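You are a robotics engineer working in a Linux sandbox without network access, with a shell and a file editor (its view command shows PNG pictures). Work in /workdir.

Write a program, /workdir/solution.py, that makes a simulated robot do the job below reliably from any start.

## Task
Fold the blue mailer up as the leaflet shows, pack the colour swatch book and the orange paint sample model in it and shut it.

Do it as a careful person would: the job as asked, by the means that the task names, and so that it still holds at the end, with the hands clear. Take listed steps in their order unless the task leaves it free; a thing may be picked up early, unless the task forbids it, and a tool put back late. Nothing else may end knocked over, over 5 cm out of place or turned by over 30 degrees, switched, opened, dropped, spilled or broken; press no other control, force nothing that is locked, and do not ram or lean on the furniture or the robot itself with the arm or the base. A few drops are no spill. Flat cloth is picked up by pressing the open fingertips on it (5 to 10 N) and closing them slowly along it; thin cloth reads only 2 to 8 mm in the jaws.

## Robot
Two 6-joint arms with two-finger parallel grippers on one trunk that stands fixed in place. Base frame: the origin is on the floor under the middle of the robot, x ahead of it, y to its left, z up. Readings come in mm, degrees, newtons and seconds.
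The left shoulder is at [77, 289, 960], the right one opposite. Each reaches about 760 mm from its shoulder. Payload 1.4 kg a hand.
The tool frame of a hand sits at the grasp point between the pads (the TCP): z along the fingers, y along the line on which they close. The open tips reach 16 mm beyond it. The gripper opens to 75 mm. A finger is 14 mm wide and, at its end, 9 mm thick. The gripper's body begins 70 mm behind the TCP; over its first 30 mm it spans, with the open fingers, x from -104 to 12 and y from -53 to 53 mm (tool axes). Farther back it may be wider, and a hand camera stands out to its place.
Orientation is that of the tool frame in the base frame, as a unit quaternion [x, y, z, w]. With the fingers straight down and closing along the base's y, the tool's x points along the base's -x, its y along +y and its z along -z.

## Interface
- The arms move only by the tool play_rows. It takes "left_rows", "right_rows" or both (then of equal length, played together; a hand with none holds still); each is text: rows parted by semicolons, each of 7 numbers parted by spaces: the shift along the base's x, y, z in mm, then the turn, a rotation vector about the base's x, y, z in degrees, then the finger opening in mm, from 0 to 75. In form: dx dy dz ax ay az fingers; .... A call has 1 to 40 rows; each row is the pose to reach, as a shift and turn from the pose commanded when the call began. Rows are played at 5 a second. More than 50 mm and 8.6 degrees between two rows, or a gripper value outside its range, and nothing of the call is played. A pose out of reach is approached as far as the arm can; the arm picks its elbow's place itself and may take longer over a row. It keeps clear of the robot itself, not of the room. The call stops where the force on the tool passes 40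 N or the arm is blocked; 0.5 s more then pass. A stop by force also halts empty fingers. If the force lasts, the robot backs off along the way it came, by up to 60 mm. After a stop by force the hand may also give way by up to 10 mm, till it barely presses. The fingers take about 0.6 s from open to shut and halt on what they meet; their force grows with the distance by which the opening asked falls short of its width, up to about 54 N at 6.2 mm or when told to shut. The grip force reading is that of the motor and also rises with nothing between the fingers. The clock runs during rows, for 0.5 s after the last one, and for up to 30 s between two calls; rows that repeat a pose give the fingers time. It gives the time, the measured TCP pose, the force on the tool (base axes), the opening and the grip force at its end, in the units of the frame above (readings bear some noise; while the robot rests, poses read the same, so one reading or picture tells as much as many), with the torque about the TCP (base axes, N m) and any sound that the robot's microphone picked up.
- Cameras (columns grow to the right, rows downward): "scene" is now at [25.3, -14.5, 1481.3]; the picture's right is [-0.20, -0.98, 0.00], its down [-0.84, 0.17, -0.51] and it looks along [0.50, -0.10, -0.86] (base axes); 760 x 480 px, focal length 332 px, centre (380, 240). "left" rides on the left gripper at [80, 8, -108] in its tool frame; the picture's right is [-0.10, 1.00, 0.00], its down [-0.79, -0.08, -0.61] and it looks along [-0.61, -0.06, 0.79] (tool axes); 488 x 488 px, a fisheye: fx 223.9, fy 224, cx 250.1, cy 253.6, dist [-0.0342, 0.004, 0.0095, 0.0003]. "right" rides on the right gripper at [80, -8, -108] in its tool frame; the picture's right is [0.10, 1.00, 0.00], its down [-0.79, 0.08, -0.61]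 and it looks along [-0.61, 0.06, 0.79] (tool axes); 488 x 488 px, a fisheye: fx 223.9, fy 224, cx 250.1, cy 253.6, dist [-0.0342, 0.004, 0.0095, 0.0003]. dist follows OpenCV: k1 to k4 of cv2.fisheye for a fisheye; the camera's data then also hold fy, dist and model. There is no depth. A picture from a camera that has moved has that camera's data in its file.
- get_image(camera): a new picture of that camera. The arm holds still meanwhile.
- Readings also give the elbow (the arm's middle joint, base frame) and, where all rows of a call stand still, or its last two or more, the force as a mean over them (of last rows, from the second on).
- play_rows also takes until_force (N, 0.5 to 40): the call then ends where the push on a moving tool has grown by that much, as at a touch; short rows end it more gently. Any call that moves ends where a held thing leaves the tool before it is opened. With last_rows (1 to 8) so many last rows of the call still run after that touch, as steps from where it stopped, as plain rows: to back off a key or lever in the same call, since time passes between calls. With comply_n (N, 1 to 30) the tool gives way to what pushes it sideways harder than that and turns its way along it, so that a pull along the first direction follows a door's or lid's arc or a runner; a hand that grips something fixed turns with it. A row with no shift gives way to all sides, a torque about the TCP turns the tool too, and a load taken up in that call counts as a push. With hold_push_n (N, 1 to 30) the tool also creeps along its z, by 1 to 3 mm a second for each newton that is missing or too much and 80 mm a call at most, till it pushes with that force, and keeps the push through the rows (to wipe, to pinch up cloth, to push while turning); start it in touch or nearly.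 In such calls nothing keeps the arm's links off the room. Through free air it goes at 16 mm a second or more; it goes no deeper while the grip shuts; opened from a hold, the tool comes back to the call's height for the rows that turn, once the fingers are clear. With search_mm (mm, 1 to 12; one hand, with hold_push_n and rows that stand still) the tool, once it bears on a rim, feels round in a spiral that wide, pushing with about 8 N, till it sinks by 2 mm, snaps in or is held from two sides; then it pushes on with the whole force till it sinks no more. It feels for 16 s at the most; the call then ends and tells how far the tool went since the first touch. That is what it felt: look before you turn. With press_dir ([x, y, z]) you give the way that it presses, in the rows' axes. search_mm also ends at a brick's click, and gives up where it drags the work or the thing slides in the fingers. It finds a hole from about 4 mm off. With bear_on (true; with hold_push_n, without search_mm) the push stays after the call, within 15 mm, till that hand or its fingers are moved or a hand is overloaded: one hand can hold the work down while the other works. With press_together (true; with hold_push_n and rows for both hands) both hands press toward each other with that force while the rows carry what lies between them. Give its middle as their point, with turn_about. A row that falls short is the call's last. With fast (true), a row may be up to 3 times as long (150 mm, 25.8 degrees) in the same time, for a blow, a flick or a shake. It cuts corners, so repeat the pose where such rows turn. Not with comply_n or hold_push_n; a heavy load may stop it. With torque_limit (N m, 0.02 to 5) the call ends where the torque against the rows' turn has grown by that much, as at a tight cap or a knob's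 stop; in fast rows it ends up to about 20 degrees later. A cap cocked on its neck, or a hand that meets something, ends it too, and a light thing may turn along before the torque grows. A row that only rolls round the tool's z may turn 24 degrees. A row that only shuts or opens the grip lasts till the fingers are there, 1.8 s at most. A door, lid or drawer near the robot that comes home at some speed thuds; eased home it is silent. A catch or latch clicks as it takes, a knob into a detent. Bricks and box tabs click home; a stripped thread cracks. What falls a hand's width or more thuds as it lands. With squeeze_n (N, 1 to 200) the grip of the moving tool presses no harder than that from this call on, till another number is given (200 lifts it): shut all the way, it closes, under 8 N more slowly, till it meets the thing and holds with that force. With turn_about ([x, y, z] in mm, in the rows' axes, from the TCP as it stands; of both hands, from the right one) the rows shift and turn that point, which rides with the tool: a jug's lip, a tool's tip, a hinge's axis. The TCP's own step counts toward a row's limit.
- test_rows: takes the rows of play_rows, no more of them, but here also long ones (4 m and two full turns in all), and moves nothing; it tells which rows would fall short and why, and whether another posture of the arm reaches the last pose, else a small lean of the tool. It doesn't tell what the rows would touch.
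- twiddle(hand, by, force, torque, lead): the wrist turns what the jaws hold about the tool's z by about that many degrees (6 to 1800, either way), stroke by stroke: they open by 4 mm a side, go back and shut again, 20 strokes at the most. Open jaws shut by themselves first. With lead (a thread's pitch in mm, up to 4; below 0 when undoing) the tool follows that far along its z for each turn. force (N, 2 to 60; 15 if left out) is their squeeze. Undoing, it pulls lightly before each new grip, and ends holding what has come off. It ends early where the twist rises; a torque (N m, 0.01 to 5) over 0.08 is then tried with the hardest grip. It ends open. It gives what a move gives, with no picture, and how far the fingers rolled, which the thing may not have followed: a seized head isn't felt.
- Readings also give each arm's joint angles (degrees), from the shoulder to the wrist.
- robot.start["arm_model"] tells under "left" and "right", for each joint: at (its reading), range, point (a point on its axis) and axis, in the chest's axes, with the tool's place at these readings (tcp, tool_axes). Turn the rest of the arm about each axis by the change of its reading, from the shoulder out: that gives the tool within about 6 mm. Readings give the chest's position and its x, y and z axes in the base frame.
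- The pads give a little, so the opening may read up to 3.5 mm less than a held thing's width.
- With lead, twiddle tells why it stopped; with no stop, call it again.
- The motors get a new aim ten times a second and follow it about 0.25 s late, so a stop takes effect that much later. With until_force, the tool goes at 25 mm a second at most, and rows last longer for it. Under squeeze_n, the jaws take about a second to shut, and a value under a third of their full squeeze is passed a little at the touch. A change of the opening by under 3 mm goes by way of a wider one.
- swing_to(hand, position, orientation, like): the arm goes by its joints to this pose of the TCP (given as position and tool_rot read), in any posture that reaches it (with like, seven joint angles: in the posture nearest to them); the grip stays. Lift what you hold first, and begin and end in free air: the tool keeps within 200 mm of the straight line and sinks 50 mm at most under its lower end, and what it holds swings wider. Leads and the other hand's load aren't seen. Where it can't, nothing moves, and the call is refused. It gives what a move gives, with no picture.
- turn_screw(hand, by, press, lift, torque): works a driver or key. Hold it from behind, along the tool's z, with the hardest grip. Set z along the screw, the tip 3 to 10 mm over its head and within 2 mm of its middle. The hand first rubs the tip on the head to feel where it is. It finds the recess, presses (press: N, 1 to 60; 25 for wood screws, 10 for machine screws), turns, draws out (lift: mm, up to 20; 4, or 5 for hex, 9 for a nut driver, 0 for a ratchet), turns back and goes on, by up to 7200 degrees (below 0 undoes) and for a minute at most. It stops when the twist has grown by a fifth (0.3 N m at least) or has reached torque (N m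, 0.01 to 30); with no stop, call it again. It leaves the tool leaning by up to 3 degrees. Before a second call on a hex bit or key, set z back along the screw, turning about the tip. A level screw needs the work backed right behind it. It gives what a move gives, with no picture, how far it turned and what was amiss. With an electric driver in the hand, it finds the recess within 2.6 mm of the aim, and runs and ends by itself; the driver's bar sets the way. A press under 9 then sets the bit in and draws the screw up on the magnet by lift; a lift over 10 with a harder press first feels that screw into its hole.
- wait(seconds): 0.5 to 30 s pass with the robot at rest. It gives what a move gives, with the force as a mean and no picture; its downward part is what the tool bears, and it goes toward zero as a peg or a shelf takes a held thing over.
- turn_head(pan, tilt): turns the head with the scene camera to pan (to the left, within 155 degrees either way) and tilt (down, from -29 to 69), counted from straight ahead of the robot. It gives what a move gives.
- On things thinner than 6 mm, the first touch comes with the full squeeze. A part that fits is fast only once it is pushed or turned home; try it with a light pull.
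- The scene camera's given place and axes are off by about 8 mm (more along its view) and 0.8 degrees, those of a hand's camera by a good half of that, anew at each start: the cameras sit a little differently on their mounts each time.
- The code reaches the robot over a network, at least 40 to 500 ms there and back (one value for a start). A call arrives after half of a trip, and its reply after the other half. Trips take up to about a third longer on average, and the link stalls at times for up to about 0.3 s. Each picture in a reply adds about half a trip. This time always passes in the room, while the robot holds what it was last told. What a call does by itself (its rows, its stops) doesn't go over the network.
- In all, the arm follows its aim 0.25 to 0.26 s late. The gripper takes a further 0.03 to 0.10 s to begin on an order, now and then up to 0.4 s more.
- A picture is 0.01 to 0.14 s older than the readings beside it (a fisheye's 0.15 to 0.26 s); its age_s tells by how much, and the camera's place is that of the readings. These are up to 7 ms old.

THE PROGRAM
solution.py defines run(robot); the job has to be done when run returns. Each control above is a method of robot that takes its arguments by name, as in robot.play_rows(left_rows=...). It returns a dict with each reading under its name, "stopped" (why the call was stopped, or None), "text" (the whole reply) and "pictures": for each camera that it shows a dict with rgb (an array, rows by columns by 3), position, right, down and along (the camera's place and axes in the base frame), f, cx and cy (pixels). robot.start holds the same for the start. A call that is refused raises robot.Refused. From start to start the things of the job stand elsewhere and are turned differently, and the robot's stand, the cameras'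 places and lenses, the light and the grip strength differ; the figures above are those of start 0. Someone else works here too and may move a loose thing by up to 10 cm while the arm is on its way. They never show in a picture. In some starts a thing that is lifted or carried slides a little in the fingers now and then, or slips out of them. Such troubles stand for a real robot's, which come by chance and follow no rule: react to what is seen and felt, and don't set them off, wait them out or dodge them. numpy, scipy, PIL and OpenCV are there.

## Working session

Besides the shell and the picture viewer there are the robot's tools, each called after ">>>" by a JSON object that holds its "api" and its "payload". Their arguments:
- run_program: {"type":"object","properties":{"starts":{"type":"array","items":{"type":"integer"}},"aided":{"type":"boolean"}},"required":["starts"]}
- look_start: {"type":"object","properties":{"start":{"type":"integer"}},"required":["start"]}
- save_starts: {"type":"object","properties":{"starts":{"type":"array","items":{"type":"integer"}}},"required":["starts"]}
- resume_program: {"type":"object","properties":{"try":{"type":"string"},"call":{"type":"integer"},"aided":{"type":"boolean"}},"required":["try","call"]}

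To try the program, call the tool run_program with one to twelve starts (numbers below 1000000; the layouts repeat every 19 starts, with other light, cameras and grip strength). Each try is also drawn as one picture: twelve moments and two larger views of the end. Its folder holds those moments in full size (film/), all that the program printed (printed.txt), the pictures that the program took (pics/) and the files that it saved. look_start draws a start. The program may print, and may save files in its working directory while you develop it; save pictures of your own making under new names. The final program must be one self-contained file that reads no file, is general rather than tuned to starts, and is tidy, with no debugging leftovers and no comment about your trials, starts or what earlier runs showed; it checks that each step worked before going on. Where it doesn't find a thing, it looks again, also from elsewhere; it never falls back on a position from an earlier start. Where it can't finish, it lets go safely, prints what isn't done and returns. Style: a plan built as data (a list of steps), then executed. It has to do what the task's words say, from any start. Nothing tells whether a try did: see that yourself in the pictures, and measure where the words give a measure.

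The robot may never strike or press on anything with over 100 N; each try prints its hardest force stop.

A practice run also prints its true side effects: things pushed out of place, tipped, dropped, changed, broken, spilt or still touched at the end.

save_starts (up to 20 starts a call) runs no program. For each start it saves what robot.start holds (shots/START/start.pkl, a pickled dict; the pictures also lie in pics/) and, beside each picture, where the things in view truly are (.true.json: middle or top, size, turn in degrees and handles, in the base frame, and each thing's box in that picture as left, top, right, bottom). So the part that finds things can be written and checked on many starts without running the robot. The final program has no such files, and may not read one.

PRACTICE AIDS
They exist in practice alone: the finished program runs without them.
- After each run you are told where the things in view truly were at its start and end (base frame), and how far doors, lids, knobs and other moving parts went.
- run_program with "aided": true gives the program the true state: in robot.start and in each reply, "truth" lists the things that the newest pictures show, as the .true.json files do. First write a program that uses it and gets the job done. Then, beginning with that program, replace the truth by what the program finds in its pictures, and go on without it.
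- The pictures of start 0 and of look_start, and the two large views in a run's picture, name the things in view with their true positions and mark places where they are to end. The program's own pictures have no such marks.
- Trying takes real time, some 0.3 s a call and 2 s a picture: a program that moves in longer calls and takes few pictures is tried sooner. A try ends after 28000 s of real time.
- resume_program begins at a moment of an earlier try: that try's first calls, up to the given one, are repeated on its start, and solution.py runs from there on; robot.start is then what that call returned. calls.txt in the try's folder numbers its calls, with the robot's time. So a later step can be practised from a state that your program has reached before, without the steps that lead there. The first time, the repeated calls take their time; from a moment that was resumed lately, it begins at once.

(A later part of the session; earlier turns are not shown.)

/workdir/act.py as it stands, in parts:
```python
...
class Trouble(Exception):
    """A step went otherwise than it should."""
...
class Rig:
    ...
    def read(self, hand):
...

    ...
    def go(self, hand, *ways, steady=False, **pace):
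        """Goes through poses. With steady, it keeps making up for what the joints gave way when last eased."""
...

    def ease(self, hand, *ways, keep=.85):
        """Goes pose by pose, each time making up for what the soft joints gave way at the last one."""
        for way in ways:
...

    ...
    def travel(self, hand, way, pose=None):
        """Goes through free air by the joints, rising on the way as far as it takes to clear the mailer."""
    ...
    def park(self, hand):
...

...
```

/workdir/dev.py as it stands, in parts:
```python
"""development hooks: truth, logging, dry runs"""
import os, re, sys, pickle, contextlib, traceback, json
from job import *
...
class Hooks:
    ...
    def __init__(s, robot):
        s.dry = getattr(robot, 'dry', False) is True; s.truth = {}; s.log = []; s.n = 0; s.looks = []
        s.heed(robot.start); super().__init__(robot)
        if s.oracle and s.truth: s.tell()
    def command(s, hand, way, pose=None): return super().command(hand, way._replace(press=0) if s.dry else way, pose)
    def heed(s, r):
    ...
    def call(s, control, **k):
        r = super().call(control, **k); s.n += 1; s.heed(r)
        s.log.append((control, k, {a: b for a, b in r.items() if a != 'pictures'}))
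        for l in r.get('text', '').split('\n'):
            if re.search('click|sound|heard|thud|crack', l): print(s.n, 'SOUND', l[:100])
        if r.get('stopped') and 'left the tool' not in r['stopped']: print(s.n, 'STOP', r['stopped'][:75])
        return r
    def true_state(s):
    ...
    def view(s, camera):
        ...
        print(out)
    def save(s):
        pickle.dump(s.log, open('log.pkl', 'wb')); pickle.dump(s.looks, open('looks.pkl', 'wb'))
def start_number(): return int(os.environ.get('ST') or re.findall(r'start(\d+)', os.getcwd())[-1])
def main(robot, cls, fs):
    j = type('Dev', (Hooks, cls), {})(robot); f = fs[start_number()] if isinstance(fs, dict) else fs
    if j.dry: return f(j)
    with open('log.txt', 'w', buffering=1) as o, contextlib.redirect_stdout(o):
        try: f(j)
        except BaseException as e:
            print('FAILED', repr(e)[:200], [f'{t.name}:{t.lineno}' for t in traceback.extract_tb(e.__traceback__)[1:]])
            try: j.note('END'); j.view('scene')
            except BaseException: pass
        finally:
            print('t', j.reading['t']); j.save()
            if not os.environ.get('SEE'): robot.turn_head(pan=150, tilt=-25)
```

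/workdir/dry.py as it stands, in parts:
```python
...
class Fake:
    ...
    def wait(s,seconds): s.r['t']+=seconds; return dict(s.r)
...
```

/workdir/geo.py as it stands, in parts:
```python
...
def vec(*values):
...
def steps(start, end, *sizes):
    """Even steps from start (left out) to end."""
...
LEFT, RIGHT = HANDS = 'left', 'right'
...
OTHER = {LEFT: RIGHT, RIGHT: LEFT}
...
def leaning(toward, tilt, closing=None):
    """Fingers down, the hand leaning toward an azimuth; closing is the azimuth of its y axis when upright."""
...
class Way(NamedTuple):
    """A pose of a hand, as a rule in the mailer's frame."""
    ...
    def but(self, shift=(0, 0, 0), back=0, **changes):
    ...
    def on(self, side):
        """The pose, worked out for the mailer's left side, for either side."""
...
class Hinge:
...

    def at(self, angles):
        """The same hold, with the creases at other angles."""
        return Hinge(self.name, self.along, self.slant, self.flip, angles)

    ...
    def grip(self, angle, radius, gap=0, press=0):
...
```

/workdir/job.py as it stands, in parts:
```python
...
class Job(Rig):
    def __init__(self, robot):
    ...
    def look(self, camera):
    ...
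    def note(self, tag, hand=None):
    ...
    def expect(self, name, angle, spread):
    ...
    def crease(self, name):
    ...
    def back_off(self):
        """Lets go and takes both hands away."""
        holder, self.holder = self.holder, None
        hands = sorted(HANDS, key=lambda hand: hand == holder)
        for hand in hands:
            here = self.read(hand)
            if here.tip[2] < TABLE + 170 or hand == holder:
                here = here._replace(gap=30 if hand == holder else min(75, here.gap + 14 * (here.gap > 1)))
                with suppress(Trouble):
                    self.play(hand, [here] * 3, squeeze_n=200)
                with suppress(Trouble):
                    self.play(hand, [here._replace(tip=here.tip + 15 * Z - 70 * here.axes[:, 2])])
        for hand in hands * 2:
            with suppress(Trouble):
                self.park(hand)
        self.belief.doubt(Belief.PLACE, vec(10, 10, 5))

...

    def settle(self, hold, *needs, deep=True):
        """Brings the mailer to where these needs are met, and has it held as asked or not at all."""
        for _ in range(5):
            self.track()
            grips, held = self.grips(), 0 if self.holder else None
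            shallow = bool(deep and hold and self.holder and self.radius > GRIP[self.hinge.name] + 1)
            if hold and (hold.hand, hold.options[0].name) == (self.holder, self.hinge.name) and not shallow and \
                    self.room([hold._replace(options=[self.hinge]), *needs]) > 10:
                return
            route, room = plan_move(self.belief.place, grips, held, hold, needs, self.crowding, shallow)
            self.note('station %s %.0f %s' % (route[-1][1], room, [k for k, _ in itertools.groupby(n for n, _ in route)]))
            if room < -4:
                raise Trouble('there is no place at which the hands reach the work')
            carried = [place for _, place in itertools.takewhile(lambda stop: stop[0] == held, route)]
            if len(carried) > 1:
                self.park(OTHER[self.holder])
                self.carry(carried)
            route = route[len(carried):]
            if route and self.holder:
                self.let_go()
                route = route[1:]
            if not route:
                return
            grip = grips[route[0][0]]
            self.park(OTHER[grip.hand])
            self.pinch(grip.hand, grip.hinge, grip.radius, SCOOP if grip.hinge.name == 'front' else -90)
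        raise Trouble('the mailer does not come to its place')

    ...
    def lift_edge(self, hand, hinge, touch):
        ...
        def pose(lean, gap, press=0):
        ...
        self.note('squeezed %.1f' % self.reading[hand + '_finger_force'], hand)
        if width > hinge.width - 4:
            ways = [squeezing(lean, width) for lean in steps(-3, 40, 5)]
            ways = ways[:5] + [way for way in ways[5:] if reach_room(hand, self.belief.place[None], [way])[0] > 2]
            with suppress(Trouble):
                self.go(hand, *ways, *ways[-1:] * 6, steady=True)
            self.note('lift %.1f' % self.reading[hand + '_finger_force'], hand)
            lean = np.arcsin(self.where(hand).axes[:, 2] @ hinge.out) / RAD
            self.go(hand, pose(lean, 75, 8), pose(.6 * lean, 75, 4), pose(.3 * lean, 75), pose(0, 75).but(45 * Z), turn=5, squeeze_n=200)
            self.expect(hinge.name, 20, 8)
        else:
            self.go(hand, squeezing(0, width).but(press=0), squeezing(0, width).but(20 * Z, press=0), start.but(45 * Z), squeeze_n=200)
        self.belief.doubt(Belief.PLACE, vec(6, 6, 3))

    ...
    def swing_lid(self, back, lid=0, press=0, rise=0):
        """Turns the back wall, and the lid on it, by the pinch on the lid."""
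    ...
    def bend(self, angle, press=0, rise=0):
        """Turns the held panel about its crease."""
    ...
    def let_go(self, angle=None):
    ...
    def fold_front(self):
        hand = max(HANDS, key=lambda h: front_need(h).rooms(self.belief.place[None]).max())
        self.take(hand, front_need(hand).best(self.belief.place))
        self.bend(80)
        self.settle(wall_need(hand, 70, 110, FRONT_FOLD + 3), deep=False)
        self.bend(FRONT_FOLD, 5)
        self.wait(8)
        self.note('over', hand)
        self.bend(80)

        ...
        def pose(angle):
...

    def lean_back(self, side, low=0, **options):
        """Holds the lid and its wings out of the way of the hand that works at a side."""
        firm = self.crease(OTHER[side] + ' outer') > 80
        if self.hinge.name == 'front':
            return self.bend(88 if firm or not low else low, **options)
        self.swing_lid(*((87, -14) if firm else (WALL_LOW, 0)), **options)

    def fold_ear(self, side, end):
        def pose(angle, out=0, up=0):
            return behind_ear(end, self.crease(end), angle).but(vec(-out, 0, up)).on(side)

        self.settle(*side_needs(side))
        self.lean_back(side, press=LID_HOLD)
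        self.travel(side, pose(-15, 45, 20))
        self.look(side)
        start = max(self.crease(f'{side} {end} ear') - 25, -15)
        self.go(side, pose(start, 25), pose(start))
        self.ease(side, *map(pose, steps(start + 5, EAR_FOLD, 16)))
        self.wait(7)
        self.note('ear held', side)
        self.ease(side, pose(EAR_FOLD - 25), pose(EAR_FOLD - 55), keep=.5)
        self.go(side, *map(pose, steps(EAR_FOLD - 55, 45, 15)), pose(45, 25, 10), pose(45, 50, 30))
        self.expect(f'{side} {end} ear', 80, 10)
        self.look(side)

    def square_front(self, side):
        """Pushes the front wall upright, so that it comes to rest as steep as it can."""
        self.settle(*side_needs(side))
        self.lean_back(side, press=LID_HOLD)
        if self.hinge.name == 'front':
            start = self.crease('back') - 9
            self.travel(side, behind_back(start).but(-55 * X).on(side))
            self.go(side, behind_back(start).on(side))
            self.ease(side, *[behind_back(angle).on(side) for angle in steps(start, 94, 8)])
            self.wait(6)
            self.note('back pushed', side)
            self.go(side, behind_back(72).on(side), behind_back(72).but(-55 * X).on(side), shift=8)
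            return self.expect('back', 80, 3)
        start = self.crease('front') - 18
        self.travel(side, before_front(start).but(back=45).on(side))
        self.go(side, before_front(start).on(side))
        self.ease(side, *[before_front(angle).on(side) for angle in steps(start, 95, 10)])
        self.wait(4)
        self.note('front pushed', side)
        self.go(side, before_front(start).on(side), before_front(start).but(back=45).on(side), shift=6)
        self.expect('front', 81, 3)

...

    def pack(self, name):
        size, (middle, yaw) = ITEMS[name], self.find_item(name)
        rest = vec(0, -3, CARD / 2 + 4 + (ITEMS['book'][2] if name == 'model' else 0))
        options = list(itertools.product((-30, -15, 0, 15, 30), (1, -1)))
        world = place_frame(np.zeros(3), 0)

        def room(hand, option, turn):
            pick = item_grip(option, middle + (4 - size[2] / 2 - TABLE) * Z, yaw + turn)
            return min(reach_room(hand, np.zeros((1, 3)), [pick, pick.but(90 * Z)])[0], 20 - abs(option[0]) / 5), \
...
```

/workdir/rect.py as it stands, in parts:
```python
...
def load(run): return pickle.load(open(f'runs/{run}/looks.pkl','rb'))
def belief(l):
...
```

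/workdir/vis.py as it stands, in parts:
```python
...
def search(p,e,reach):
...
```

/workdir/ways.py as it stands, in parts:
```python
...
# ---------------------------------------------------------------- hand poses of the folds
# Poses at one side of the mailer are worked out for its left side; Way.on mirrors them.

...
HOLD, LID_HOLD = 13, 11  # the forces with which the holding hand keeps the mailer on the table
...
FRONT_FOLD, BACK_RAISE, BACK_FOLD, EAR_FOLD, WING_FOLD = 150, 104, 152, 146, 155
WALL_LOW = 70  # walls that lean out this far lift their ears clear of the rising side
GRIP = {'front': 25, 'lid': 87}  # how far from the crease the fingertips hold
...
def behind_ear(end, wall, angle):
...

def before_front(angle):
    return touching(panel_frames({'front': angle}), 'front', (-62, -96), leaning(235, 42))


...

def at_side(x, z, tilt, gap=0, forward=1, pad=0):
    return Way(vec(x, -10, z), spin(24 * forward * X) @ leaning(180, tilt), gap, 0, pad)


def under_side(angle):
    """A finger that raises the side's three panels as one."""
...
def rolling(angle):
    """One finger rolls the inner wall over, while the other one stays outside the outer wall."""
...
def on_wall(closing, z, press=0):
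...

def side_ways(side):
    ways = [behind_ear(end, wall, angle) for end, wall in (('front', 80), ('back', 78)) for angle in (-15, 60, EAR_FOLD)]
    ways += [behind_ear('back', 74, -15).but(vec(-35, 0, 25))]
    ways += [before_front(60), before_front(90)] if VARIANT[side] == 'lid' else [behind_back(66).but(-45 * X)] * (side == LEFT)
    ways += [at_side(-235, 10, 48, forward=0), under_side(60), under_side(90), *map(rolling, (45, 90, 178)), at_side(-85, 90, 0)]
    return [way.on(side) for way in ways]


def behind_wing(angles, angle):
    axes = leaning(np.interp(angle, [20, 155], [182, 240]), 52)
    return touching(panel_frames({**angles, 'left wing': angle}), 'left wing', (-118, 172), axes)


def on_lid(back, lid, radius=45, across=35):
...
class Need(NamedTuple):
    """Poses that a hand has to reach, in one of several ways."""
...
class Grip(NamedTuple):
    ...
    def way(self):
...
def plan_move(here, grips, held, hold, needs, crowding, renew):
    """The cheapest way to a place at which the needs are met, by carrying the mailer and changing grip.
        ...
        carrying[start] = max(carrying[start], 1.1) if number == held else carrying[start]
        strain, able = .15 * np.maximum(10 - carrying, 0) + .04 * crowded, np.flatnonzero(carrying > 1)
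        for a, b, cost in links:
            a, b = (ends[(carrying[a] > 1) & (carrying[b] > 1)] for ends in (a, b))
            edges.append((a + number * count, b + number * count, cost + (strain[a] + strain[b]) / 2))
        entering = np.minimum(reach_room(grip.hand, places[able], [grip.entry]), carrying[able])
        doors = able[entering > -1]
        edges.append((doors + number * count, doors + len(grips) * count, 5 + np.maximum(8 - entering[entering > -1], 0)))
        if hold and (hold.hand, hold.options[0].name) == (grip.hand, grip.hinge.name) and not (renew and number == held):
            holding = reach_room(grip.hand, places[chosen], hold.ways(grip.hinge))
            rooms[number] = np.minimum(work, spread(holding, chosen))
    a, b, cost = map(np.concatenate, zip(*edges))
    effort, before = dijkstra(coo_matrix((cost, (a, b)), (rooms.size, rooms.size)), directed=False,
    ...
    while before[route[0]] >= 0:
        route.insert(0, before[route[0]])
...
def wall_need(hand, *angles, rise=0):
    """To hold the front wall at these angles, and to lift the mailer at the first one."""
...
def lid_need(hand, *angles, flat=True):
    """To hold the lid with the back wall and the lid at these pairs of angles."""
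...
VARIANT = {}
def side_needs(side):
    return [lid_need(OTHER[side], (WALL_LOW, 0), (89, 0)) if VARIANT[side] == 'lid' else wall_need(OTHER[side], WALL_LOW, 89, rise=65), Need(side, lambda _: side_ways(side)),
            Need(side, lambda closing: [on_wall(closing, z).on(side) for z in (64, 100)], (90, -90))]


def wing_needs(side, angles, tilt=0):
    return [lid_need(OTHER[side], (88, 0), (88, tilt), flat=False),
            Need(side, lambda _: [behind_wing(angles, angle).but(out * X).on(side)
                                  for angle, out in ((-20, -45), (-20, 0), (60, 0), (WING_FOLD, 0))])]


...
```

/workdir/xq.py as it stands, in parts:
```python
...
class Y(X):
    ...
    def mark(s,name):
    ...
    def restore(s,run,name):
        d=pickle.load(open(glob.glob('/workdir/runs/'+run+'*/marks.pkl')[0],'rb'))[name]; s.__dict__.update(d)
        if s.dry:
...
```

```bash
cd /workdir; cp job.py old/job_030.py; cp ways.py old/ways_030.py; python3 - <<'E'
import re
w=open('ways.py').read()
a=w.index('def side_ways(side):'); b=w.index('def behind_wing')
w=w[:a]+'''def side_ways(side):
    ways = [behind_ear(end, wall, angle) for end, wall in (('front', 80), ('back', 78)) for angle in (-15, 60, EAR_FOLD)]
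    ways += [behind_ear('back', 74, -15).but(vec(-35, 0, 25))]
    ways += [at_side(-235, 10, 48, forward=0), under_side(60), under_side(90)]
    return [way.on(side) for way in ways]


def roll_ways(side):
    ways = [under_side(25).but(-30 * X), under_side(60), under_side(90), *map(rolling, (45, 90, 178)), at_side(-85, 90, 0)]
    return [way.on(side) for way in ways]


'''+w[b:]
a=w.index('def side_needs(side):'); b=w.index('def wing_needs')
w=w[:a]+'''def side_needs(side):
    return [wall_need(OTHER[side], WALL_LOW, 89, rise=65), Need(side, lambda _: side_ways(side))]


def roll_needs(side):
    return [lid_need(OTHER[side], (76, 0), (UPRIGHT, 0), flat=VARIANT['flat']), Need(side, lambda _: roll_ways(side)),
            Need(side, lambda closing: [on_wall(closing, z).on(side) for z in (64, 100)], (90, -90))]


'''+w[b:]
w=w.replace("WALL_LOW = 70 ","UPRIGHT = 94\nWALL_LOW = 70 ")
w=w[:w.index('def before_front')]+w[w.index('def at_side'):]
open('ways.py','w').write(w)
j=open('job.py').read()
a=j.index('    def lean_back'); b=j.index('    def fold_ear')
j=j[:a]+'''    def lean_out(self, side, angle, **options):
        """Leans the front wall out, unless the other side already holds it upright."""
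        self.bend(88 if self.crease(OTHER[side] + ' outer') > 80 else angle, **options)

'''+j[b:]
j=j.replace("        self.lean_back(side, press=LID_HOLD)\n        self.travel(side, pose(-15, 45, 20))","        self.bend(88, LID_HOLD)\n        self.travel(side, pose(-15, 45, 20))")
a=j.index('    def square_front'); b=j.index('    def pack')
j=j[:a]+'''    def raise_side(self, side):
        def beside(x, z):
            return at_side(x, z, 48, forward=0).on(side)

        self.settle(*side_needs(side))
        self.travel(side, beside(-240, 35))
        self.look(side)
        self.lean_out(side, 70, rise=65)
        self.go(side, beside(-235, 18), beside(-188, 18))
        self.lean_out(side, 76, press=LID_HOLD)
        self.ease(side, *[under_side(a).on(side) for a in steps(15, 65, 11)])
        self.bend(90, HOLD)
        self.ease(side, *[under_side(a).on(side) for a in steps(65, 92, 13)])
        self.wait(3)
        self.note('side up', side)
        self.go(side, *[under_side(a).on(side) for a in steps(90, 28, 12)], under_side(28).but(-30 * X).on(side))
        for name, angle, spread in (('outer', 48, 8), ('top', 3, 4), ('inner', 2, 3)):
            self.expect(f'{side} {name}', angle, spread)
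        self.look(side)

    def roll_side(self, side):
        if VARIANT.get('short'):
            self.settle(side_needs(side)[0], *roll_needs(side)[1:])
            self.bend(89, HOLD)
        else:
            self.settle(*roll_needs(side))
            self.swing_lid(UPRIGHT, -3, VARIANT['press'])
        start = min(self.crease(side + ' outer') - 20, 40)
        self.travel(side, under_side(start).but(-30 * X).on(side))
        self.look(side)
        self.note('upright', side)
        self.go(side, under_side(start).on(side))
        self.ease(side, *[under_side(a).on(side) for a in steps(start + 5, 90, 13)])
        self.note('side 90', side)
        self.ease(side, *[rolling(a).on(side) for a in steps(0, 90, 16)])
        for name, angle, spread in (('outer', 88, 4), ('top', 80, 12), ('inner', 10, 8)):
            self.expect(f'{side} {name}', angle, spread)
        self.look(side)
        self.note('roll 90', side)
        for start, angle in ((85, 135), (135, 160), (160, 178)):
            self.ease(side, *[rolling(a).on(side) for a in steps(start, angle, 13)])
            self.note(f'roll {angle}', side)
        self.go(side, *[at_side(-85, 19, 0, gap).on(side) for gap in (8, 0, 0, 0)])
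        self.wait(2)
        self.note('squeeze', side)
        self.go(side, *[at_side(-85, z, 0, 30).on(side) for z in (19, 19, 19, 90)])
        for name, angle in (('outer', 90), ('top', 80), ('inner', 100)):
            self.expect(f'{side} {name}', angle, 6)
        self.note('let go', side)
        if VARIANT.get('short'):
            self.park(self.let_go())
        closing = roll_needs(side)[2].best(self.belief.place)
        self.travel(side, on_wall(closing, 100).on(side))
        self.look(side)
        self.ease(side, *[on_wall(closing, z).on(side) for z in (80, 71)])
        for press in (5, 14, 24):
            self.go(side, *[on_wall(closing, 65, press).on(side)] * 3, steady=True)
            self.note('press %d' % press, side)
        self.go(side, on_wall(closing, 65, 3).on(side), on_wall(closing, 110).on(side))
        self.look(side)

'''+j[b:]
j=j.replace("""            self.go(hand, pose(lean, 75, 8), pose(.6 * lean, 75, 4), pose(.3 * lean, 75), pose(0, 75).but(45 * Z), turn=5, squeeze_n=200)
""","""            with suppress(Trouble):
                self.go(hand, pose(lean, 75, 8), pose(.6 * lean, 75, 4), pose(.3 * lean, 75), turn=5, squeeze_n=200)
            self.go(hand, pose(0, 75).but(45 * Z))
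""")
open('job.py','w').write(j)
d=open('dev.py').read()
d=d.replace("""        s.heed(robot.start); super().__init__(robot)
""","""        s.heed(robot.start); s.marks = {}; s.resumed = None
        if not s.dry and robot.start['t'] > 5:
            best = []
            for f in sorted(glob.glob(f'/workdir/runs/*_start{start_number()}/marks2.pkl')):
                best += [(abs(m['reading']['t'] - robot.start['t']) + sum(abs(np.array(m['reading'][h + '_position']) - robot.start[h + '_position']).sum() for h in HANDS), f, m) for m in pickle.load(open(f, 'rb')).values()]
            e, f, m = min(best, key=lambda b: b[0]); print('resumed', f, m['step'], m['n'], 'off', round(e, 1))
            s.__dict__.update({k: v for k, v in m.items() if k != 'truth'}); s.robot, s.reading, s.resumed = robot, robot.start, m['step']
            s.truth = {**m['truth'], **s.truth}; return
        super().__init__(robot)
""").replace("import os, re,","import glob, copy, os, re,")
d=d.replace("    def save(s):\n","""    def mark(s, step):
        if s.dry: return
        s.wait(.5); m = copy.deepcopy({k: v for k, v in s.__dict__.items() if k not in ('robot', 'log', 'looks', 'marks', 'last_pic', 'resumed', 'reading')})
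        s.marks[s.n] = dict(m, step=step, reading={k: v for k, v in s.reading.items() if k not in ('pictures', 'truth', 'text')})
    def save(s):
        pickle.dump(s.marks, open('marks2.pkl', 'wb')); print('marks', ' '.join(f'{m["step"]}:{n}' for n, m in s.marks.items()).replace('left ', 'l').replace('right ', 'r'))
""")
d=d.replace("for l in r.get('text', '').split('\\n'):\n            if re.search('click|sound|heard|thud|crack', l)","for l in r.get('text', '').split('\\n'):\n            if re.search('click|sound|heard|thud|crack|microph', l)")
open('dev.py','w').write(d)
E
cat > solution.py <<'E'
import sys; sys.path.insert(0,'/workdir')
from dev import *
def survey(j):
    j.park(LEFT); j.look('scene'); j.travel(RIGHT,Way(vec(400,0,860),leaning(221,15,131),75),np.eye(4)); j.look(RIGHT); j.park(RIGHT)
PLAN=[('front',Job.fold_front,(),{'front':(60,120)}),('back',Job.fold_back,(),{'back':(38,100)}),('set back',Job.set_back,(),{'back':(70,115)})]
for s in (LEFT,RIGHT):
    PLAN+=[(f'{s} {e} ear',Job.fold_ear,(s,e),{f'{s} {e} ear':(74,100)}) for e in ('back','front')]+[(s+' raise',Job.raise_side,(s,),{s+' outer':(30,100)}),(s+' side',Job.roll_side,(s,),{s+' outer':(80,100),s+' inner':(75,125)})]
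PLAN+=[('book',Job.pack,('book',),{}),('model',Job.pack,('model',),{})]+[(s+' wing',Job.fold_wing,(s,),{s+' wing':(75,115)}) for s in (RIGHT,LEFT)]
PLAN+=[('flap',Job.fold_flap,(),{}),('tuck',Job.tuck,(),{'flap':(85,130)}),('shut',Job.shut,(),{})]
LAST='left side'
def whole(j):
    n=start_number(); VARIANT.update(flat=n not in (29,24),press=6 if n in (61,29) else 3,short=n==4)
    plan=[p for p in PLAN if not VARIANT['short'] or 'back' not in p[0]]; names=[p[0] for p in plan]
    if j.resumed: j.look('scene'); j.note('RESUMED')
    else: survey(j)
    for name,f,args,want in plan[names.index(j.resumed or 'front'):names.index(LAST)+1]:
        j.mark(name)
        for k in range(2):
            try: f(j,*args)
            except Trouble as e:
                if j.dry: raise
                print('TROUBLE',name,str(e)[:60],[f'{t.name}:{t.lineno}' for t in traceback.extract_tb(e.__traceback__)[1:3]]); j.view('scene'); j.back_off(); j.look('scene'); j.note('AFTER')
                if not want: continue
            if j.dry: break
            j.view('scene'); a=j.true_state()[1]; j.note(name.upper() if name in('left side','shut') else '== '+name)
            if all(lo<=a[n]<=hi for n,(lo,hi) in want.items()): break
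            if 'side' in name: raise Trouble('no lock')
        else: raise Trouble('gave up '+name)
    j.mark((names+['end'])[names.index(LAST)+1])
    if j.holder: j.park(j.let_go())
    j.wait(10); j.view('scene') if not j.dry else 0; j.note('END')
def run(robot): main(robot,Job,whole)
E
(V=1 python3 dry.py 61 29 4 > /tmp/a.txt 2>&1 &  V=1 python3 dry.py 19 24 > /tmp/b.txt 2>&1; wait); cat /tmp/a.txt /tmp/b.txt
```

```text
  station [452. 178. -16.] 22 [np.int32(0)]
  station [436.9 178.  244. ] 16 [np.int32(0), None, np.int64(2)]
  station [ 436.9  177.9 -115.9] 35 [None, np.int64(14)]
  station [ 541.9  177.9 -115.9] 19 [np.int32(0)]
  station [466.9 177.8 -75.9] 17 [np.int32(0), None, np.int32(12)]
  station [466.9 177.8 -75.9] 17 [np.int32(0)]
  station [406.8 177.7 274.1] 16 [np.int32(0), None, np.int64(16)]
61 dry 159 calls 387 s
  station [439. 204. 195.] 16 [np.int32(0)]
  station [ 424.   203.9 -144.9] 24 [np.int32(0), None, np.int64(2)]
  station [ 424.1  203.8 -144.8] 21 [None, np.int64(12)]
  station [ 484.1   98.8 -134.8] 19 [np.int32(0)]
  station [484.2 128.8 -74.8] 22 [np.int32(0), None, np.int32(12)]
  station [484.2 128.8 -74.8] 22 [np.int32(0)]
  station [439.5 128.8 275.1] 15 [np.int32(0), None, np.int64(16)]
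   pinch:156 1 left [-10.  54.  54.  87.  73.  21.]
29 dry 159 calls 377 s
  station [452. 178. -16.] 22 [np.int32(0)]
  station [436.9 118.  274. ] 17 [np.int32(0), None, np.int64(6)]
4 dry 106 calls 242 s
  station [427.9  72.  247. ] 18 [np.int32(0), None, np.int64(2)]
  station [ 427.8   72.  -112.9] 30 [None, np.int64(14)]
  station [ 532.8  102.  -112.9] 15 [np.int32(0)]
  station [502.8 101.9 -72.9] 19 [np.int32(0), None, np.int32(12)]
  station [502.8 101.9 -72.8] 19 [np.int32(0)]
  station [442.7 101.9 267.3] 15 [np.int32(0), None, np.int64(15)]
19 dry 159 calls 391 s
  station [413. 227. 164.] 16 [np.int32(0)]
  station [412.9 227.  213.9] 18 [np.int32(0), None, np.int64(2)]
  station [ 412.8  227.1 -146.1] 19 [None, np.int64(12)]
  station [ 472.8   92.  -136.2] 16 [np.int32(0)]
  station [472.8  92.  -76.2] 21 [np.int32(0), None, np.int32(10)]
  station [472.9  92.  -76.2] 21 [np.int32(0)]
  station [442.9  91.9 273.7] 17 [np.int32(0), None, np.int64(16)]
24 dry 159 calls 377 s
```

```bash
cd /workdir; python3 - <<'E'
g=open('geo.py').read()
g=g.replace("""    def at(self, angles):
""","""    def __eq__(self, other):
        return all(getattr(self, key) == getattr(other, key) for key in ('name', 'along', 'slant', 'flip'))

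    def at(self, angles):
""")
open('geo.py','w').write(g)
w=open('ways.py').read()
w=w.replace("if hold and (hold.hand, hold.options[0].name) == (grip.hand, grip.hinge.name) and not (renew and number == held):","if hold and hold.hand == grip.hand and (grip.hinge in hold.options or number == held and not renew):")
open('ways.py','w').write(w)
j=open('job.py').read()
j=j.replace("""            shallow = bool(deep and hold and self.holder and self.radius > GRIP[self.hinge.name] + 1)
            if hold and (hold.hand, hold.options[0].name) == (self.holder, self.hinge.name) and not shallow and \\
                    self.room([hold._replace(options=[self.hinge]), *needs]) > 10:
                return
            route, room = plan_move(self.belief.place, grips, held, hold, needs, self.crowding, shallow)
""","""            fit = bool(hold) and self.holder == hold.hand and (
                any_grip or self.hinge in hold.options and self.radius < GRIP[self.hinge.name] + 1)
            if fit and self.room([hold._replace(options=[self.hinge]), *needs]) > 10:
                return
            route, room = plan_move(self.belief.place, grips, held, hold, needs, self.crowding, not fit)
""").replace("def settle(self, hold, *needs, deep=True)","def settle(self, hold, *needs, any_grip=False)").replace("deep=False","any_grip=True")
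open('job.py','w').write(j)
w=open('ways.py').read()
w=w.replace("(grip.hinge in hold.options or number == held and not renew)","(not renew if number == held else grip.hinge in hold.options)")
open('ways.py','w').write(w)
E
(V=1 python3 dry.py 29 > /tmp/a.txt 2>&1 &  V=1 python3 dry.py 24 > /tmp/b.txt 2>&1; wait); tail -n 5 /tmp/a.txt /tmp/b.txt
```

```text
==> /tmp/a.txt <==
  station [484.2 128.8 -74.8] 22 [np.int32(0), None, np.int32(12)]
  station [484.2 128.8 -74.8] 22 [np.int32(0)]
  station [364.5 113.8 265.1] 16 [np.int32(0), None, np.int64(14)]
   pinch:156 1 left [-10.  54.  54.  87.  73.  21.]
29 dry 159 calls 380 s

==> /tmp/b.txt <==
  station [ 472.8   92.  -136.2] 16 [np.int32(0)]
  station [472.8  92.  -76.2] 21 [np.int32(0), None, np.int32(10)]
  station [472.9  92.  -76.2] 21 [np.int32(0)]
  station [382.9  91.9 263.7] 16 [np.int32(0), None, np.int64(14)]
24 dry 159 calls 379 s
```

>>> {"api": "run_program", "payload": {"starts": [61,19,29,24,4], "aided": true}}

```text
start 61: the program ran to its end; ended at 417 s after 227 calls; force stops 0; side effects: none; picture: runs/031_start61/film.png
truly, at the start (base frame, mm): blue mailer middle [452.0, 178.0, 741.0], turned -66.0 degrees; colour swatch book middle [567.0, -295.0, 752.0], turned -179.0 degrees; blue mailer inside top [456.0, 180.0, 743.0], turned -66.0 degrees; orange paint sample model middle [562.0, -219.0, 753.0], turned -174.0 degrees; blue mailer left inner wall middle [376.0, 348.0, 741.0], turned to -0.0 degrees (shut 90.0, open 0.0); blue mailer left wall top middle [390.0, 318.0, 741.0], turned to -0.0 degrees (shut 90.0, open 0.0); blue mailer left outer wall middle [404.0, 287.0, 741.0], turned to -0.0 degrees (shut 90.0, open 0.0); blue mailer left back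 ear middle [482.0, 309.0, 741.0], turned to 0.0 degrees (shut 90.0, open 0.0); blue mailer left front ear middle [335.0, 243.0, 741.0], turned to -0.0 degrees (shut 90.0, open 0.0); blue mailer left lid wing middle [560.0, 335.0, 741.0], turned to 0.0 degrees (shut 90.0, open 0.0); white sample tray middle [565.0, -259.0, 745.0], turned -177.0 degrees; blue mailer back wall middle [527.0, 211.0, 741.0], turned to -0.0 degrees (shut 90.0, open 0.0); blue mailer front wall middle [377.0, 145.0, 741.0], turned to 0.0 degrees (shut 90.0, open 0.0); blue mailer lid middle [600.0, 244.0, 741.0], turned to -0.0 degrees (shut 90.0, open 0.0)
truly, at the end (base frame, mm): blue mailer middle [454.0, 163.0, 741.0], turned -99.0 degrees; colour swatch book middle [567.0, -295.0, 752.0], turned -179.0 degrees; blue mailer inside top [458.0, 163.0, 743.0], turned -99.0 degrees; orange paint sample model middle [562.0, -219.0, 753.0], turned -174.0 degrees; blue mailer left wall top middle [468.0, 247.0, 802.0], turned to 94.7 degrees (shut 90.0, open 0.0); blue mailer left inner wall middle [467.0, 243.0, 772.0], turned to 84.6 degrees (shut 90.0, open 0.0); blue mailer left outer wall middle [468.0, 251.0, 772.0], turned to 89.5 degrees (shut 90.0, open 0.0); blue mailer left lid wing middle [527.0, 252.0, 852.0], turned to -1.2 degrees (shut 90.0, open 0.0); blue mailer front wall middle [401.0, 172.0, 772.0], turned to 86.4 degrees (shut 90.0, open 0.0); blue mailer lid middle [510.0, 154.0, 852.0], turned to 0.3 degrees (shut 90.0, open 0.0); blue mailer left back ear middle [498.0, 242.0, 772.0], turned to 89.4 degrees (shut 90.0, open 0.0); blue mailer tuck flap middle [514.0, 153.0, 929.0], turned to -1.1 degrees (shut 90.0, open 0.0); blue mailer back wall middle [506.0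, 154.0, 772.0], turned to 87.0 degrees (shut 90.0, open 0.0); blue mailer right lid wing middle [494.0, 56.0, 852.0], turned to -0.1 degrees (shut 90.0, open 0.0); blue mailer right front ear middle [379.0, 67.0, 770.0], turned to -10.3 degrees (shut 90.0, open 0.0); blue mailer right back ear middle [489.0, 48.0, 770.0], turned to -1.2 degrees (shut 90.0, open 0.0)
truly, parts that move: blue mailer left inner wall turns from 90 (shut) to 0 (open) degrees: -0 at the start, -0 to 97.3 on the way, 84.6 at the end; blue mailer left wall top turns from 90 (shut) to 0 (open) degrees: -0 at the start, -0.1 to 99 on the way, 94.7 at the end; blue mailer left outer wall turns from 90 (shut) to 0 (open) degrees: -0 at the start, -0.7 to 90.4 on the way, 89.5 at the end; blue mailer left back ear turns from 90 (shut) to 0 (open) degrees: 0 at the start, -1.2 to 140.9 on the way, 89.4 at the end; blue mailer left front ear turns from 90 (shut) to 0 (open) degrees: -0 at the start, -24.9 to 141.6 on the way, 89.4 at the end; blue mailer left lid wing turns from 90 (shut) to 0 (open) degrees: 0 at the start, -1.2 to 8.5 on the way, -1.2 at the end; blue mailer back wall turns from 90 (shut) to 0 (open) degrees: -0 at the start, -0.1 to 139.8 on the way, 87 at the end; blue mailer front wall turns from 90 (shut) to 0 (open) degrees: 0 at the start, 0 to 147.1 on the way, 86.4 at the end

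start 19: the program ran to its end; ended at 413 s after 221 calls; force stops 0; side effects: sample box lid is still touched; sample box right dust is still touched; picture: runs/031_start19/film.png
truly, at the start (base frame, mm): blue mailer middle [473.0, 72.0, 741.0], turned -33.0 degrees; colour swatch book middle [445.0, -289.0, 752.0], turned 86.0 degrees; blue mailer inside top [475.0, 75.0, 743.0], turned -33.0 degrees; orange paint sample model middle [521.0, -292.0, 753.0], turned 91.0 degrees; blue mailer left front ear middle [339.0, 63.0, 741.0], turned to -0.0 degrees (shut 90.0, open 0.0); blue mailer left outer wall middle [373.0, 137.0, 741.0], turned to -0.0 degrees (shut 90.0, open 0.0); blue mailer left wall top middle [345.0, 155.0, 741.0], turned to -0.0 degrees (shut 90.0, open 0.0); blue mailer left inner wall middle [317.0, 173.0, 741.0], turned to -0.0 degrees (shut 90.0, open 0.0); blue mailer front wall middle [428.0, 4.0, 741.0], turned to 0.0 degrees (shut 90.0, open 0.0); blue mailer left back ear middle [427.0, 198.0, 741.0], turned to 0.0 degrees (shut 90.0, open 0.0); blue mailer back wall middle [518.0, 141.0, 741.0], turned to -0.0 degrees (shut 90.0, open 0.0); blue mailer left lid wing middle [478.0, 262.0, 741.0], turned to 0.0 degrees (shut 90.0, open 0.0); blue mailer right front ear middle [519.0, -54.0, 741.0], turned to -0.0 degrees (shut 90.0, open 0.0); blue mailer right outer wall middle [573.0, 7.0, 741.0], turned to -0.0 degrees (shut 90.0, open 0.0); blue mailer lid middle [561.0, 208.0, 741.0], turned to -0.0 degrees (shut 90.0, open 0.0); blue mailer right back ear middle [607.0, 81.0, 741.0], turned to 0.0 degrees (shut 90.0, open 0.0)
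truly, at the end (base frame, mm): blue mailer middle [442.0, 61.0, 742.0], turned -96.0 degrees; blue mailer inside top [446.0, 61.0, 743.0], turned -96.0 degrees; blue mailer right lid wing middle [485.0, -43.0, 852.0], turned to -0.4 degrees (shut 90.0, open 0.0); blue mailer left inner wall middle [452.0, 158.0, 804.0], turned to 64.4 degrees (shut 90.0, open 0.0); blue mailer left lid wing middle [507.0, 154.0, 852.0], turned to -4.4 degrees (shut 90.0, open 0.0); blue mailer left wall top middle [455.0, 187.0, 792.0], turned to 48.3 degrees (shut 90.0, open 0.0); blue mailer lid middle [495.0, 56.0, 852.0], turned to 2.9 degrees (shut 90.0, open 0.0); blue mailer tuck flap middle [495.0, 56.0, 929.0], turned to -0.9 degrees (shut 90.0, open 0.0); blue mailer left front ear middle [420.0, 152.0, 772.0], turned to 82.3 degrees (shut 90.0, open 0.0); blue mailer left outer wall middle [453.0, 168.0, 765.0], turned to 50.5 degrees (shut 90.0, open 0.0); blue mailer left back ear middle [481.0, 145.0, 771.0], turned to 84.4 degrees (shut 90.0, open 0.0); blue mailer right back ear middle [484.0, -51.0, 771.0], turned to -1.0 degrees (shut 90.0, open 0.0); blue mailer front wall middle [389.0, 66.0, 772.0], turned to 85.2 degrees (shut 90.0, open 0.0); blue mailer back wall middle [495.0, 56.0, 772.0], turned to 87.9 degrees (shut 90.0, open 0.0); blue mailer right outer wall middle [431.0, -57.0, 742.0], turned to 0.4 degrees (shut 90.0, open 0.0); blue mailer right front ear middle [377.0, -40.0, 770.0], turned to -2.1 degrees (shut 90.0, open 0.0)
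truly, parts that move: blue mailer left front ear turns from 90 (shut) to 0 (open) degrees: -0 at the start, -16.4 to 135.4 on the way, 82.3 at the end; blue mailer left outer wall turns from 90 (shut) to 0 (open) degrees: -0 at the start, -0 to 90.4 on the way, 50.5 at the end; blue mailer left wall top turns from 90 (shut) to 0 (open) degrees: -0 at the start, -0.1 to 93.9 on the way, 48.3 at the end; blue mailer left inner wall turns from 90 (shut) to 0 (open) degrees: -0 at the start, -0.1 to 110.7 on the way, 64.4 at the end; blue mailer front wall turns from 90 (shut) to 0 (open) degrees: 0 at the start, 0 to 144 on the way, 85.2 at the end; blue mailer left back ear turns from 90 (shut) to 0 (open) degrees: 0 at the start, -1.2 to 130.9 on the way, 84.4 at the end; blue mailer back wall turns from 90 (shut) to 0 (open) degrees: -0 at the start, -0.1 to 139.8 on the way, 87.9 at the end; blue mailer left lid wing turns from 90 (shut) to 0 (open) degrees: 0 at the start, -15.4 to 4.3 on the way, -4.4 at the end

start 29: the program ran to its end; ended at 404 s after 225 calls; force stops 0; side effects: none; picture: runs/031_start29/film.png
truly, at the start (base frame, mm): blue mailer middle [439.0, 159.0, 741.0], turned -115.0 degrees; colour swatch book middle [530.0, -186.0, 752.0], turned -82.0 degrees; blue mailer inside top [443.0, 157.0, 743.0], turned -115.0 degrees; orange paint sample model middle [455.0, -199.0, 753.0], turned -77.0 degrees; blue mailer front wall middle [365.0, 193.0, 741.0], turned to 0.0 degrees (shut 90.0, open 0.0); blue mailer right front ear middle [321.0, 95.0, 741.0], turned to -0.0 degrees (shut 90.0, open 0.0); blue mailer right outer wall middle [389.0, 51.0, 741.0], turned to -0.0 degrees (shut 90.0, open 0.0);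 blue mailer left front ear middle [411.0, 290.0, 741.0], turned to -0.0 degrees (shut 90.0, open 0.0); blue mailer right wall top middle [375.0, 20.0, 741.0], turned to -0.0 degrees (shut 90.0, open 0.0); blue mailer back wall middle [514.0, 124.0, 741.0], turned to -0.0 degrees (shut 90.0, open 0.0); blue mailer left outer wall middle [489.0, 267.0, 741.0], turned to -0.0 degrees (shut 90.0, open 0.0); blue mailer right inner wall middle [361.0, -10.0, 741.0], turned to -0.0 degrees (shut 90.0, open 0.0); blue mailer right back ear middle [467.0, 27.0, 741.0], turned to 0.0 degrees (shut 90.0, open 0.0); blue mailer left wall top middle [503.0, 297.0, 741.0], turned to -0.0 degrees (shut 90.0, open 0.0); blue mailer left back ear middle [557.0, 222.0, 741.0], turned to 0.0 degrees (shut 90.0, open 0.0); blue mailer left inner wall middle [517.0, 327.0, 741.0], turned to -0.0 degrees (shut 90.0, open 0.0)
truly, at the end (base frame, mm): blue mailer middle [357.0, 114.0, 741.0], turned -103.0 degrees; colour swatch book middle [530.0, -186.0, 752.0], turned -82.0 degrees; blue mailer inside top [361.0, 113.0, 743.0], turned -103.0 degrees; orange paint sample model middle [455.0, -199.0, 753.0], turned -77.0 degrees; blue mailer left wall top middle [377.0, 197.0, 802.0], turned to 94.8 degrees (shut 90.0, open 0.0); blue mailer left lid wing middle [436.0, 198.0, 852.0], turned to -1.4 degrees (shut 90.0, open 0.0); blue mailer left outer wall middle [378.0, 201.0, 772.0], turned to 89.5 degrees (shut 90.0, open 0.0); blue mailer lid middle [412.0, 101.0, 852.0], turned to 1.3 degrees (shut 90.0, open 0.0); blue mailer tuck flap middle [414.0, 101.0, 929.0], turned to 0.1 degrees (shut 90.0, open 0.0); blue mailer front wall middle [305.0, 127.0, 772.0], turned to 86.3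 degrees (shut 90.0, open 0.0); blue mailer back wall middle [409.0, 102.0, 772.0], turned to 87.0 degrees (shut 90.0, open 0.0); blue mailer right lid wing middle [389.0, 5.0, 852.0], turned to 0.4 degrees (shut 90.0, open 0.0); blue mailer right front ear middle [276.0, 24.0, 770.0], turned to -10.8 degrees (shut 90.0, open 0.0); blue mailer right back ear middle [384.0, -3.0, 771.0], turned to -0.9 degrees (shut 90.0, open 0.0); blue mailer right outer wall middle [330.0, -1.0, 742.0], turned to 0.4 degrees (shut 90.0, open 0.0); blue mailer right wall top middle [322.0, -34.0, 742.0], turned to 0.0 degrees (shut 90.0, open 0.0)
truly, parts that move: blue mailer front wall turns from 90 (shut) to 0 (open) degrees: 0 at the start, 0 to 147.4 on the way, 86.3 at the end; blue mailer right front ear turns from 90 (shut) to 0 (open) degrees: -0 at the start, -25.5 to -0 on the way, -10.8 at the end; blue mailer right outer wall turns from 90 (shut) to 0 (open) degrees: -0 at the start, -0 to 1.9 on the way, 0.4 at the end; blue mailer left front ear turns from 90 (shut) to 0 (open) degrees: -0 at the start, -25.5 to 140.9 on the way, 89.4 at the end; blue mailer right wall top turns from 90 (shut) to 0 (open) degrees: -0 at the start, -0.1 to 0.1 on the way, 0 at the end; blue mailer back wall turns from 90 (shut) to 0 (open) degrees: -0 at the start, -0 to 140.1 on the way, 87 at the end; blue mailer left outer wall turns from 90 (shut) to 0 (open) degrees: -0 at the start, -0 to 90.4 on the way, 89.5 at the end; blue mailer right inner wall turns from 90 (shut) to 0 (open) degrees: -0 at the start, -0.1 to -0 on the way, -0 at the end

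start 24: the program ran to its end; ended at 363 s after 208 calls; force stops 0; side effects: none; picture: runs/031_start24/film.png
truly, at the start (base frame, mm): blue mailer middle [428.0, 197.0, 741.0], turned -106.0 degrees; colour swatch book middle [508.0, -290.0, 752.0], turned -148.0 degrees; blue mailer inside top [432.0, 196.0, 743.0], turned -106.0 degrees; orange paint sample model middle [466.0, -227.0, 753.0], turned -143.0 degrees; blue mailer right front ear middle [321.0, 116.0, 741.0], turned to -0.0 degrees (shut 90.0, open 0.0); blue mailer right outer wall middle [395.0, 82.0, 741.0], turned to -0.0 degrees (shut 90.0, open 0.0); blue mailer right wall top middle [386.0, 50.0, 741.0], turned to -0.0 degrees (shut 90.0, open 0.0); blue mailer front wall middle [350.0, 219.0, 741.0], turned to 0.0 degrees (shut 90.0, open 0.0); blue mailer right inner wall middle [377.0, 18.0, 741.0], turned to -0.0 degrees (shut 90.0, open 0.0); blue mailer right back ear middle [476.0, 71.0, 741.0], turned to 0.0 degrees (shut 90.0, open 0.0); blue mailer back wall middle [507.0, 174.0, 741.0], turned to -0.0 degrees (shut 90.0, open 0.0); blue mailer left front ear middle [380.0, 322.0, 741.0], turned to -0.0 degrees (shut 90.0, open 0.0); blue mailer left outer wall middle [461.0, 311.0, 741.0], turned to -0.0 degrees (shut 90.0, open 0.0); blue mailer right lid wing middle [557.0, 56.0, 741.0], turned to 0.0 degrees (shut 90.0, open 0.0); blue mailer left wall top middle [470.0, 344.0, 741.0], turned to -0.0 degrees (shut 90.0, open 0.0); blue mailer left back ear middle [535.0, 278.0, 741.0], turned to 0.0 degrees (shut 90.0, open 0.0)
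truly, at the end (base frame, mm): blue mailer middle [367.0, 84.0, 741.0], turned -93.0 degrees; colour swatch book middle [508.0, -290.0, 752.0], turned -148.0 degrees; blue mailer inside top [371.0, 83.0, 743.0], turned -93.0 degrees; orange paint sample model middle [466.0, -227.0, 753.0], turned -143.0 degrees; blue mailer left lid wing middle [428.0, 180.0, 852.0], turned to -1.4 degrees (shut 90.0, open 0.0); blue mailer left wall top middle [371.0, 169.0, 803.0], turned to 81.1 degrees (shut 90.0, open 0.0); blue mailer left front ear middle [340.0, 171.0, 773.0], turned to 89.4 degrees (shut 90.0, open 0.0); blue mailer left outer wall middle [372.0, 172.0, 772.0], turned to 89.6 degrees (shut 90.0, open 0.0); blue mailer left inner wall middle [371.0, 165.0, 774.0], turned to 98.2 degrees (shut 90.0, open 0.0); white sample tray middle [488.0, -260.0, 745.0], turned -146.0 degrees; blue mailer tuck flap middle [424.0, 80.0, 929.0], turned to 0.3 degrees (shut 90.0, open 0.0); blue mailer front wall middle [312.0, 87.0, 772.0], turned to 84.7 degrees (shut 90.0, open 0.0); blue mailer lid middle [422.0, 81.0, 852.0], turned to 1.2 degrees (shut 90.0, open 0.0); blue mailer right inner wall middle [356.0, -102.0, 742.0], turned to -0.0 degrees (shut 90.0, open 0.0); blue mailer back wall middle [419.0, 81.0, 772.0], turned to 87.4 degrees (shut 90.0, open 0.0); blue mailer right wall top middle [358.0, -69.0, 742.0], turned to -0.0 degrees (shut 90.0, open 0.0)
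truly, parts that move: blue mailer right front ear turns from 90 (shut) to 0 (open) degrees: -0 at the start, -13.4 to -0 on the way, -0.9 at the end; blue mailer right outer wall turns from 90 (shut) to 0 (open) degrees: -0 at the start, -0 to 1 on the way, 0.4 at the end; blue mailer right wall top turns from 90 (shut) to 0 (open) degrees: -0 at the start, -0.1 to -0 on the way, -0 at the end; blue mailer front wall turns from 90 (shut) to 0 (open) degrees: 0 at the start, 0 to 142.9 on the way, 84.7 at the end; blue mailer right inner wall turns from 90 (shut) to 0 (open) degrees: -0 at the start, -0 to -0 on the way, -0 at the end; blue mailer right back ear turns from 90 (shut) to 0 (open) degrees: 0 at the start, -8.6 to 0.2 on the way, -1 at the end; blue mailer back wall turns from 90 (shut) to 0 (open) degrees: -0 at the start, -0 to 140.4 on the way, 87.4 at the end; blue mailer left front ear turns from 90 (shut) to 0 (open) degrees: -0 at the start, -13.4 to 139.1 on the way, 89.4 at the end

start 4: the program ran to its end; ended at 223 s after 138 calls; force stops 0; side effects: none; picture: runs/031_start4/film.png
truly, at the start (base frame, mm): blue mailer middle [452.0, 178.0, 741.0], turned -66.0 degrees; colour swatch book middle [567.0, -295.0, 752.0], turned -179.0 degrees; blue mailer inside top [456.0, 180.0, 743.0], turned -66.0 degrees; orange paint sample model middle [562.0, -219.0, 753.0], turned -174.0 degrees; blue mailer front wall middle [377.0, 145.0, 741.0], turned to 0.0 degrees (shut 90.0, open 0.0); blue mailer left front ear middle [335.0, 243.0, 741.0], turned to -0.0 degrees (shut 90.0, open 0.0); blue mailer right front ear middle [422.0, 47.0, 741.0], turned to -0.0 degrees (shut 90.0, open 0.0); blue mailer left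 outer wall middle [404.0, 287.0, 741.0], turned to -0.0 degrees (shut 90.0, open 0.0); blue mailer left wall top middle [390.0, 318.0, 741.0], turned to -0.0 degrees (shut 90.0, open 0.0); blue mailer right outer wall middle [501.0, 69.0, 741.0], turned to -0.0 degrees (shut 90.0, open 0.0); blue mailer back wall middle [527.0, 211.0, 741.0], turned to -0.0 degrees (shut 90.0, open 0.0); blue mailer left inner wall middle [376.0, 348.0, 741.0], turned to -0.0 degrees (shut 90.0, open 0.0); blue mailer left back ear middle [482.0, 309.0, 741.0], turned to 0.0 degrees (shut 90.0, open 0.0); blue mailer right wall top middle [514.0, 38.0, 741.0], turned to -0.0 degrees (shut 90.0, open 0.0); blue mailer right back ear middle [569.0, 113.0, 741.0], turned to 0.0 degrees (shut 90.0, open 0.0); blue mailer right inner wall middle [528.0, 8.0, 741.0], turned to -0.0 degrees (shut 90.0, open 0.0)
truly, at the end (base frame, mm): blue mailer middle [481.0, 223.0, 742.0], turned -75.0 degrees; colour swatch book middle [567.0, -295.0, 752.0], turned -179.0 degrees; blue mailer inside top [485.0, 224.0, 743.0], turned -75.0 degrees; orange paint sample model middle [562.0, -219.0, 753.0], turned -174.0 degrees; blue mailer left inner wall middle [457.0, 316.0, 804.0], turned to 63.7 degrees (shut 90.0, open 0.0); blue mailer left wall top middle [449.0, 344.0, 793.0], turned to 48.6 degrees (shut 90.0, open 0.0); blue mailer left front ear middle [429.0, 299.0, 772.0], turned to 84.1 degrees (shut 90.0, open 0.0); blue mailer left outer wall middle [454.0, 327.0, 766.0], turned to 51.8 degrees (shut 90.0, open 0.0); blue mailer front wall middle [430.0, 209.0, 772.0], turned to 86.1 degrees (shut 90.0, open 0.0); blue mailer left back ear middle [532.0, 347.0, 742.0], turned to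 1.1 degrees (shut 90.0, open 0.0); blue mailer back wall middle [561.0, 244.0, 741.0], turned to -0.0 degrees (shut 90.0, open 0.0); blue mailer left lid wing middle [613.0, 360.0, 742.0], turned to 1.0 degrees (shut 90.0, open 0.0); blue mailer right front ear middle [454.0, 105.0, 770.0], turned to -8.0 degrees (shut 90.0, open 0.0); blue mailer lid middle [639.0, 264.0, 742.0], turned to 0.4 degrees (shut 90.0, open 0.0); blue mailer right outer wall middle [512.0, 108.0, 742.0], turned to 0.2 degrees (shut 90.0, open 0.0); blue mailer right back ear middle [587.0, 139.0, 742.0], turned to 0.6 degrees (shut 90.0, open 0.0)
truly, parts that move: blue mailer front wall turns from 90 (shut) to 0 (open) degrees: 0 at the start, 0 to 147.4 on the way, 86.1 at the end; blue mailer left front ear turns from 90 (shut) to 0 (open) degrees: -0 at the start, -25.7 to 142.5 on the way, 84.1 at the end; blue mailer right front ear turns from 90 (shut) to 0 (open) degrees: -0 at the start, -25.7 to -0 on the way, -8 at the end; blue mailer left outer wall turns from 90 (shut) to 0 (open) degrees: -0 at the start, -0 to 90.5 on the way, 51.8 at the end; blue mailer left wall top turns from 90 (shut) to 0 (open) degrees: -0 at the start, -0.1 to 100.1 on the way, 48.6 at the end; blue mailer right outer wall turns from 90 (shut) to 0 (open) degrees: -0 at the start, -0 to 1.1 on the way, 0.2 at the end; blue mailer back wall turns from 90 (shut) to 0 (open) degrees: -0 at the start, -0.2 to 3.1 on the way, -0 at the end; blue mailer left inner wall turns from 90 (shut) to 0 (open) degrees: -0 at the start, -0.1 to 110.9 on the way, 63.7 at the end
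```

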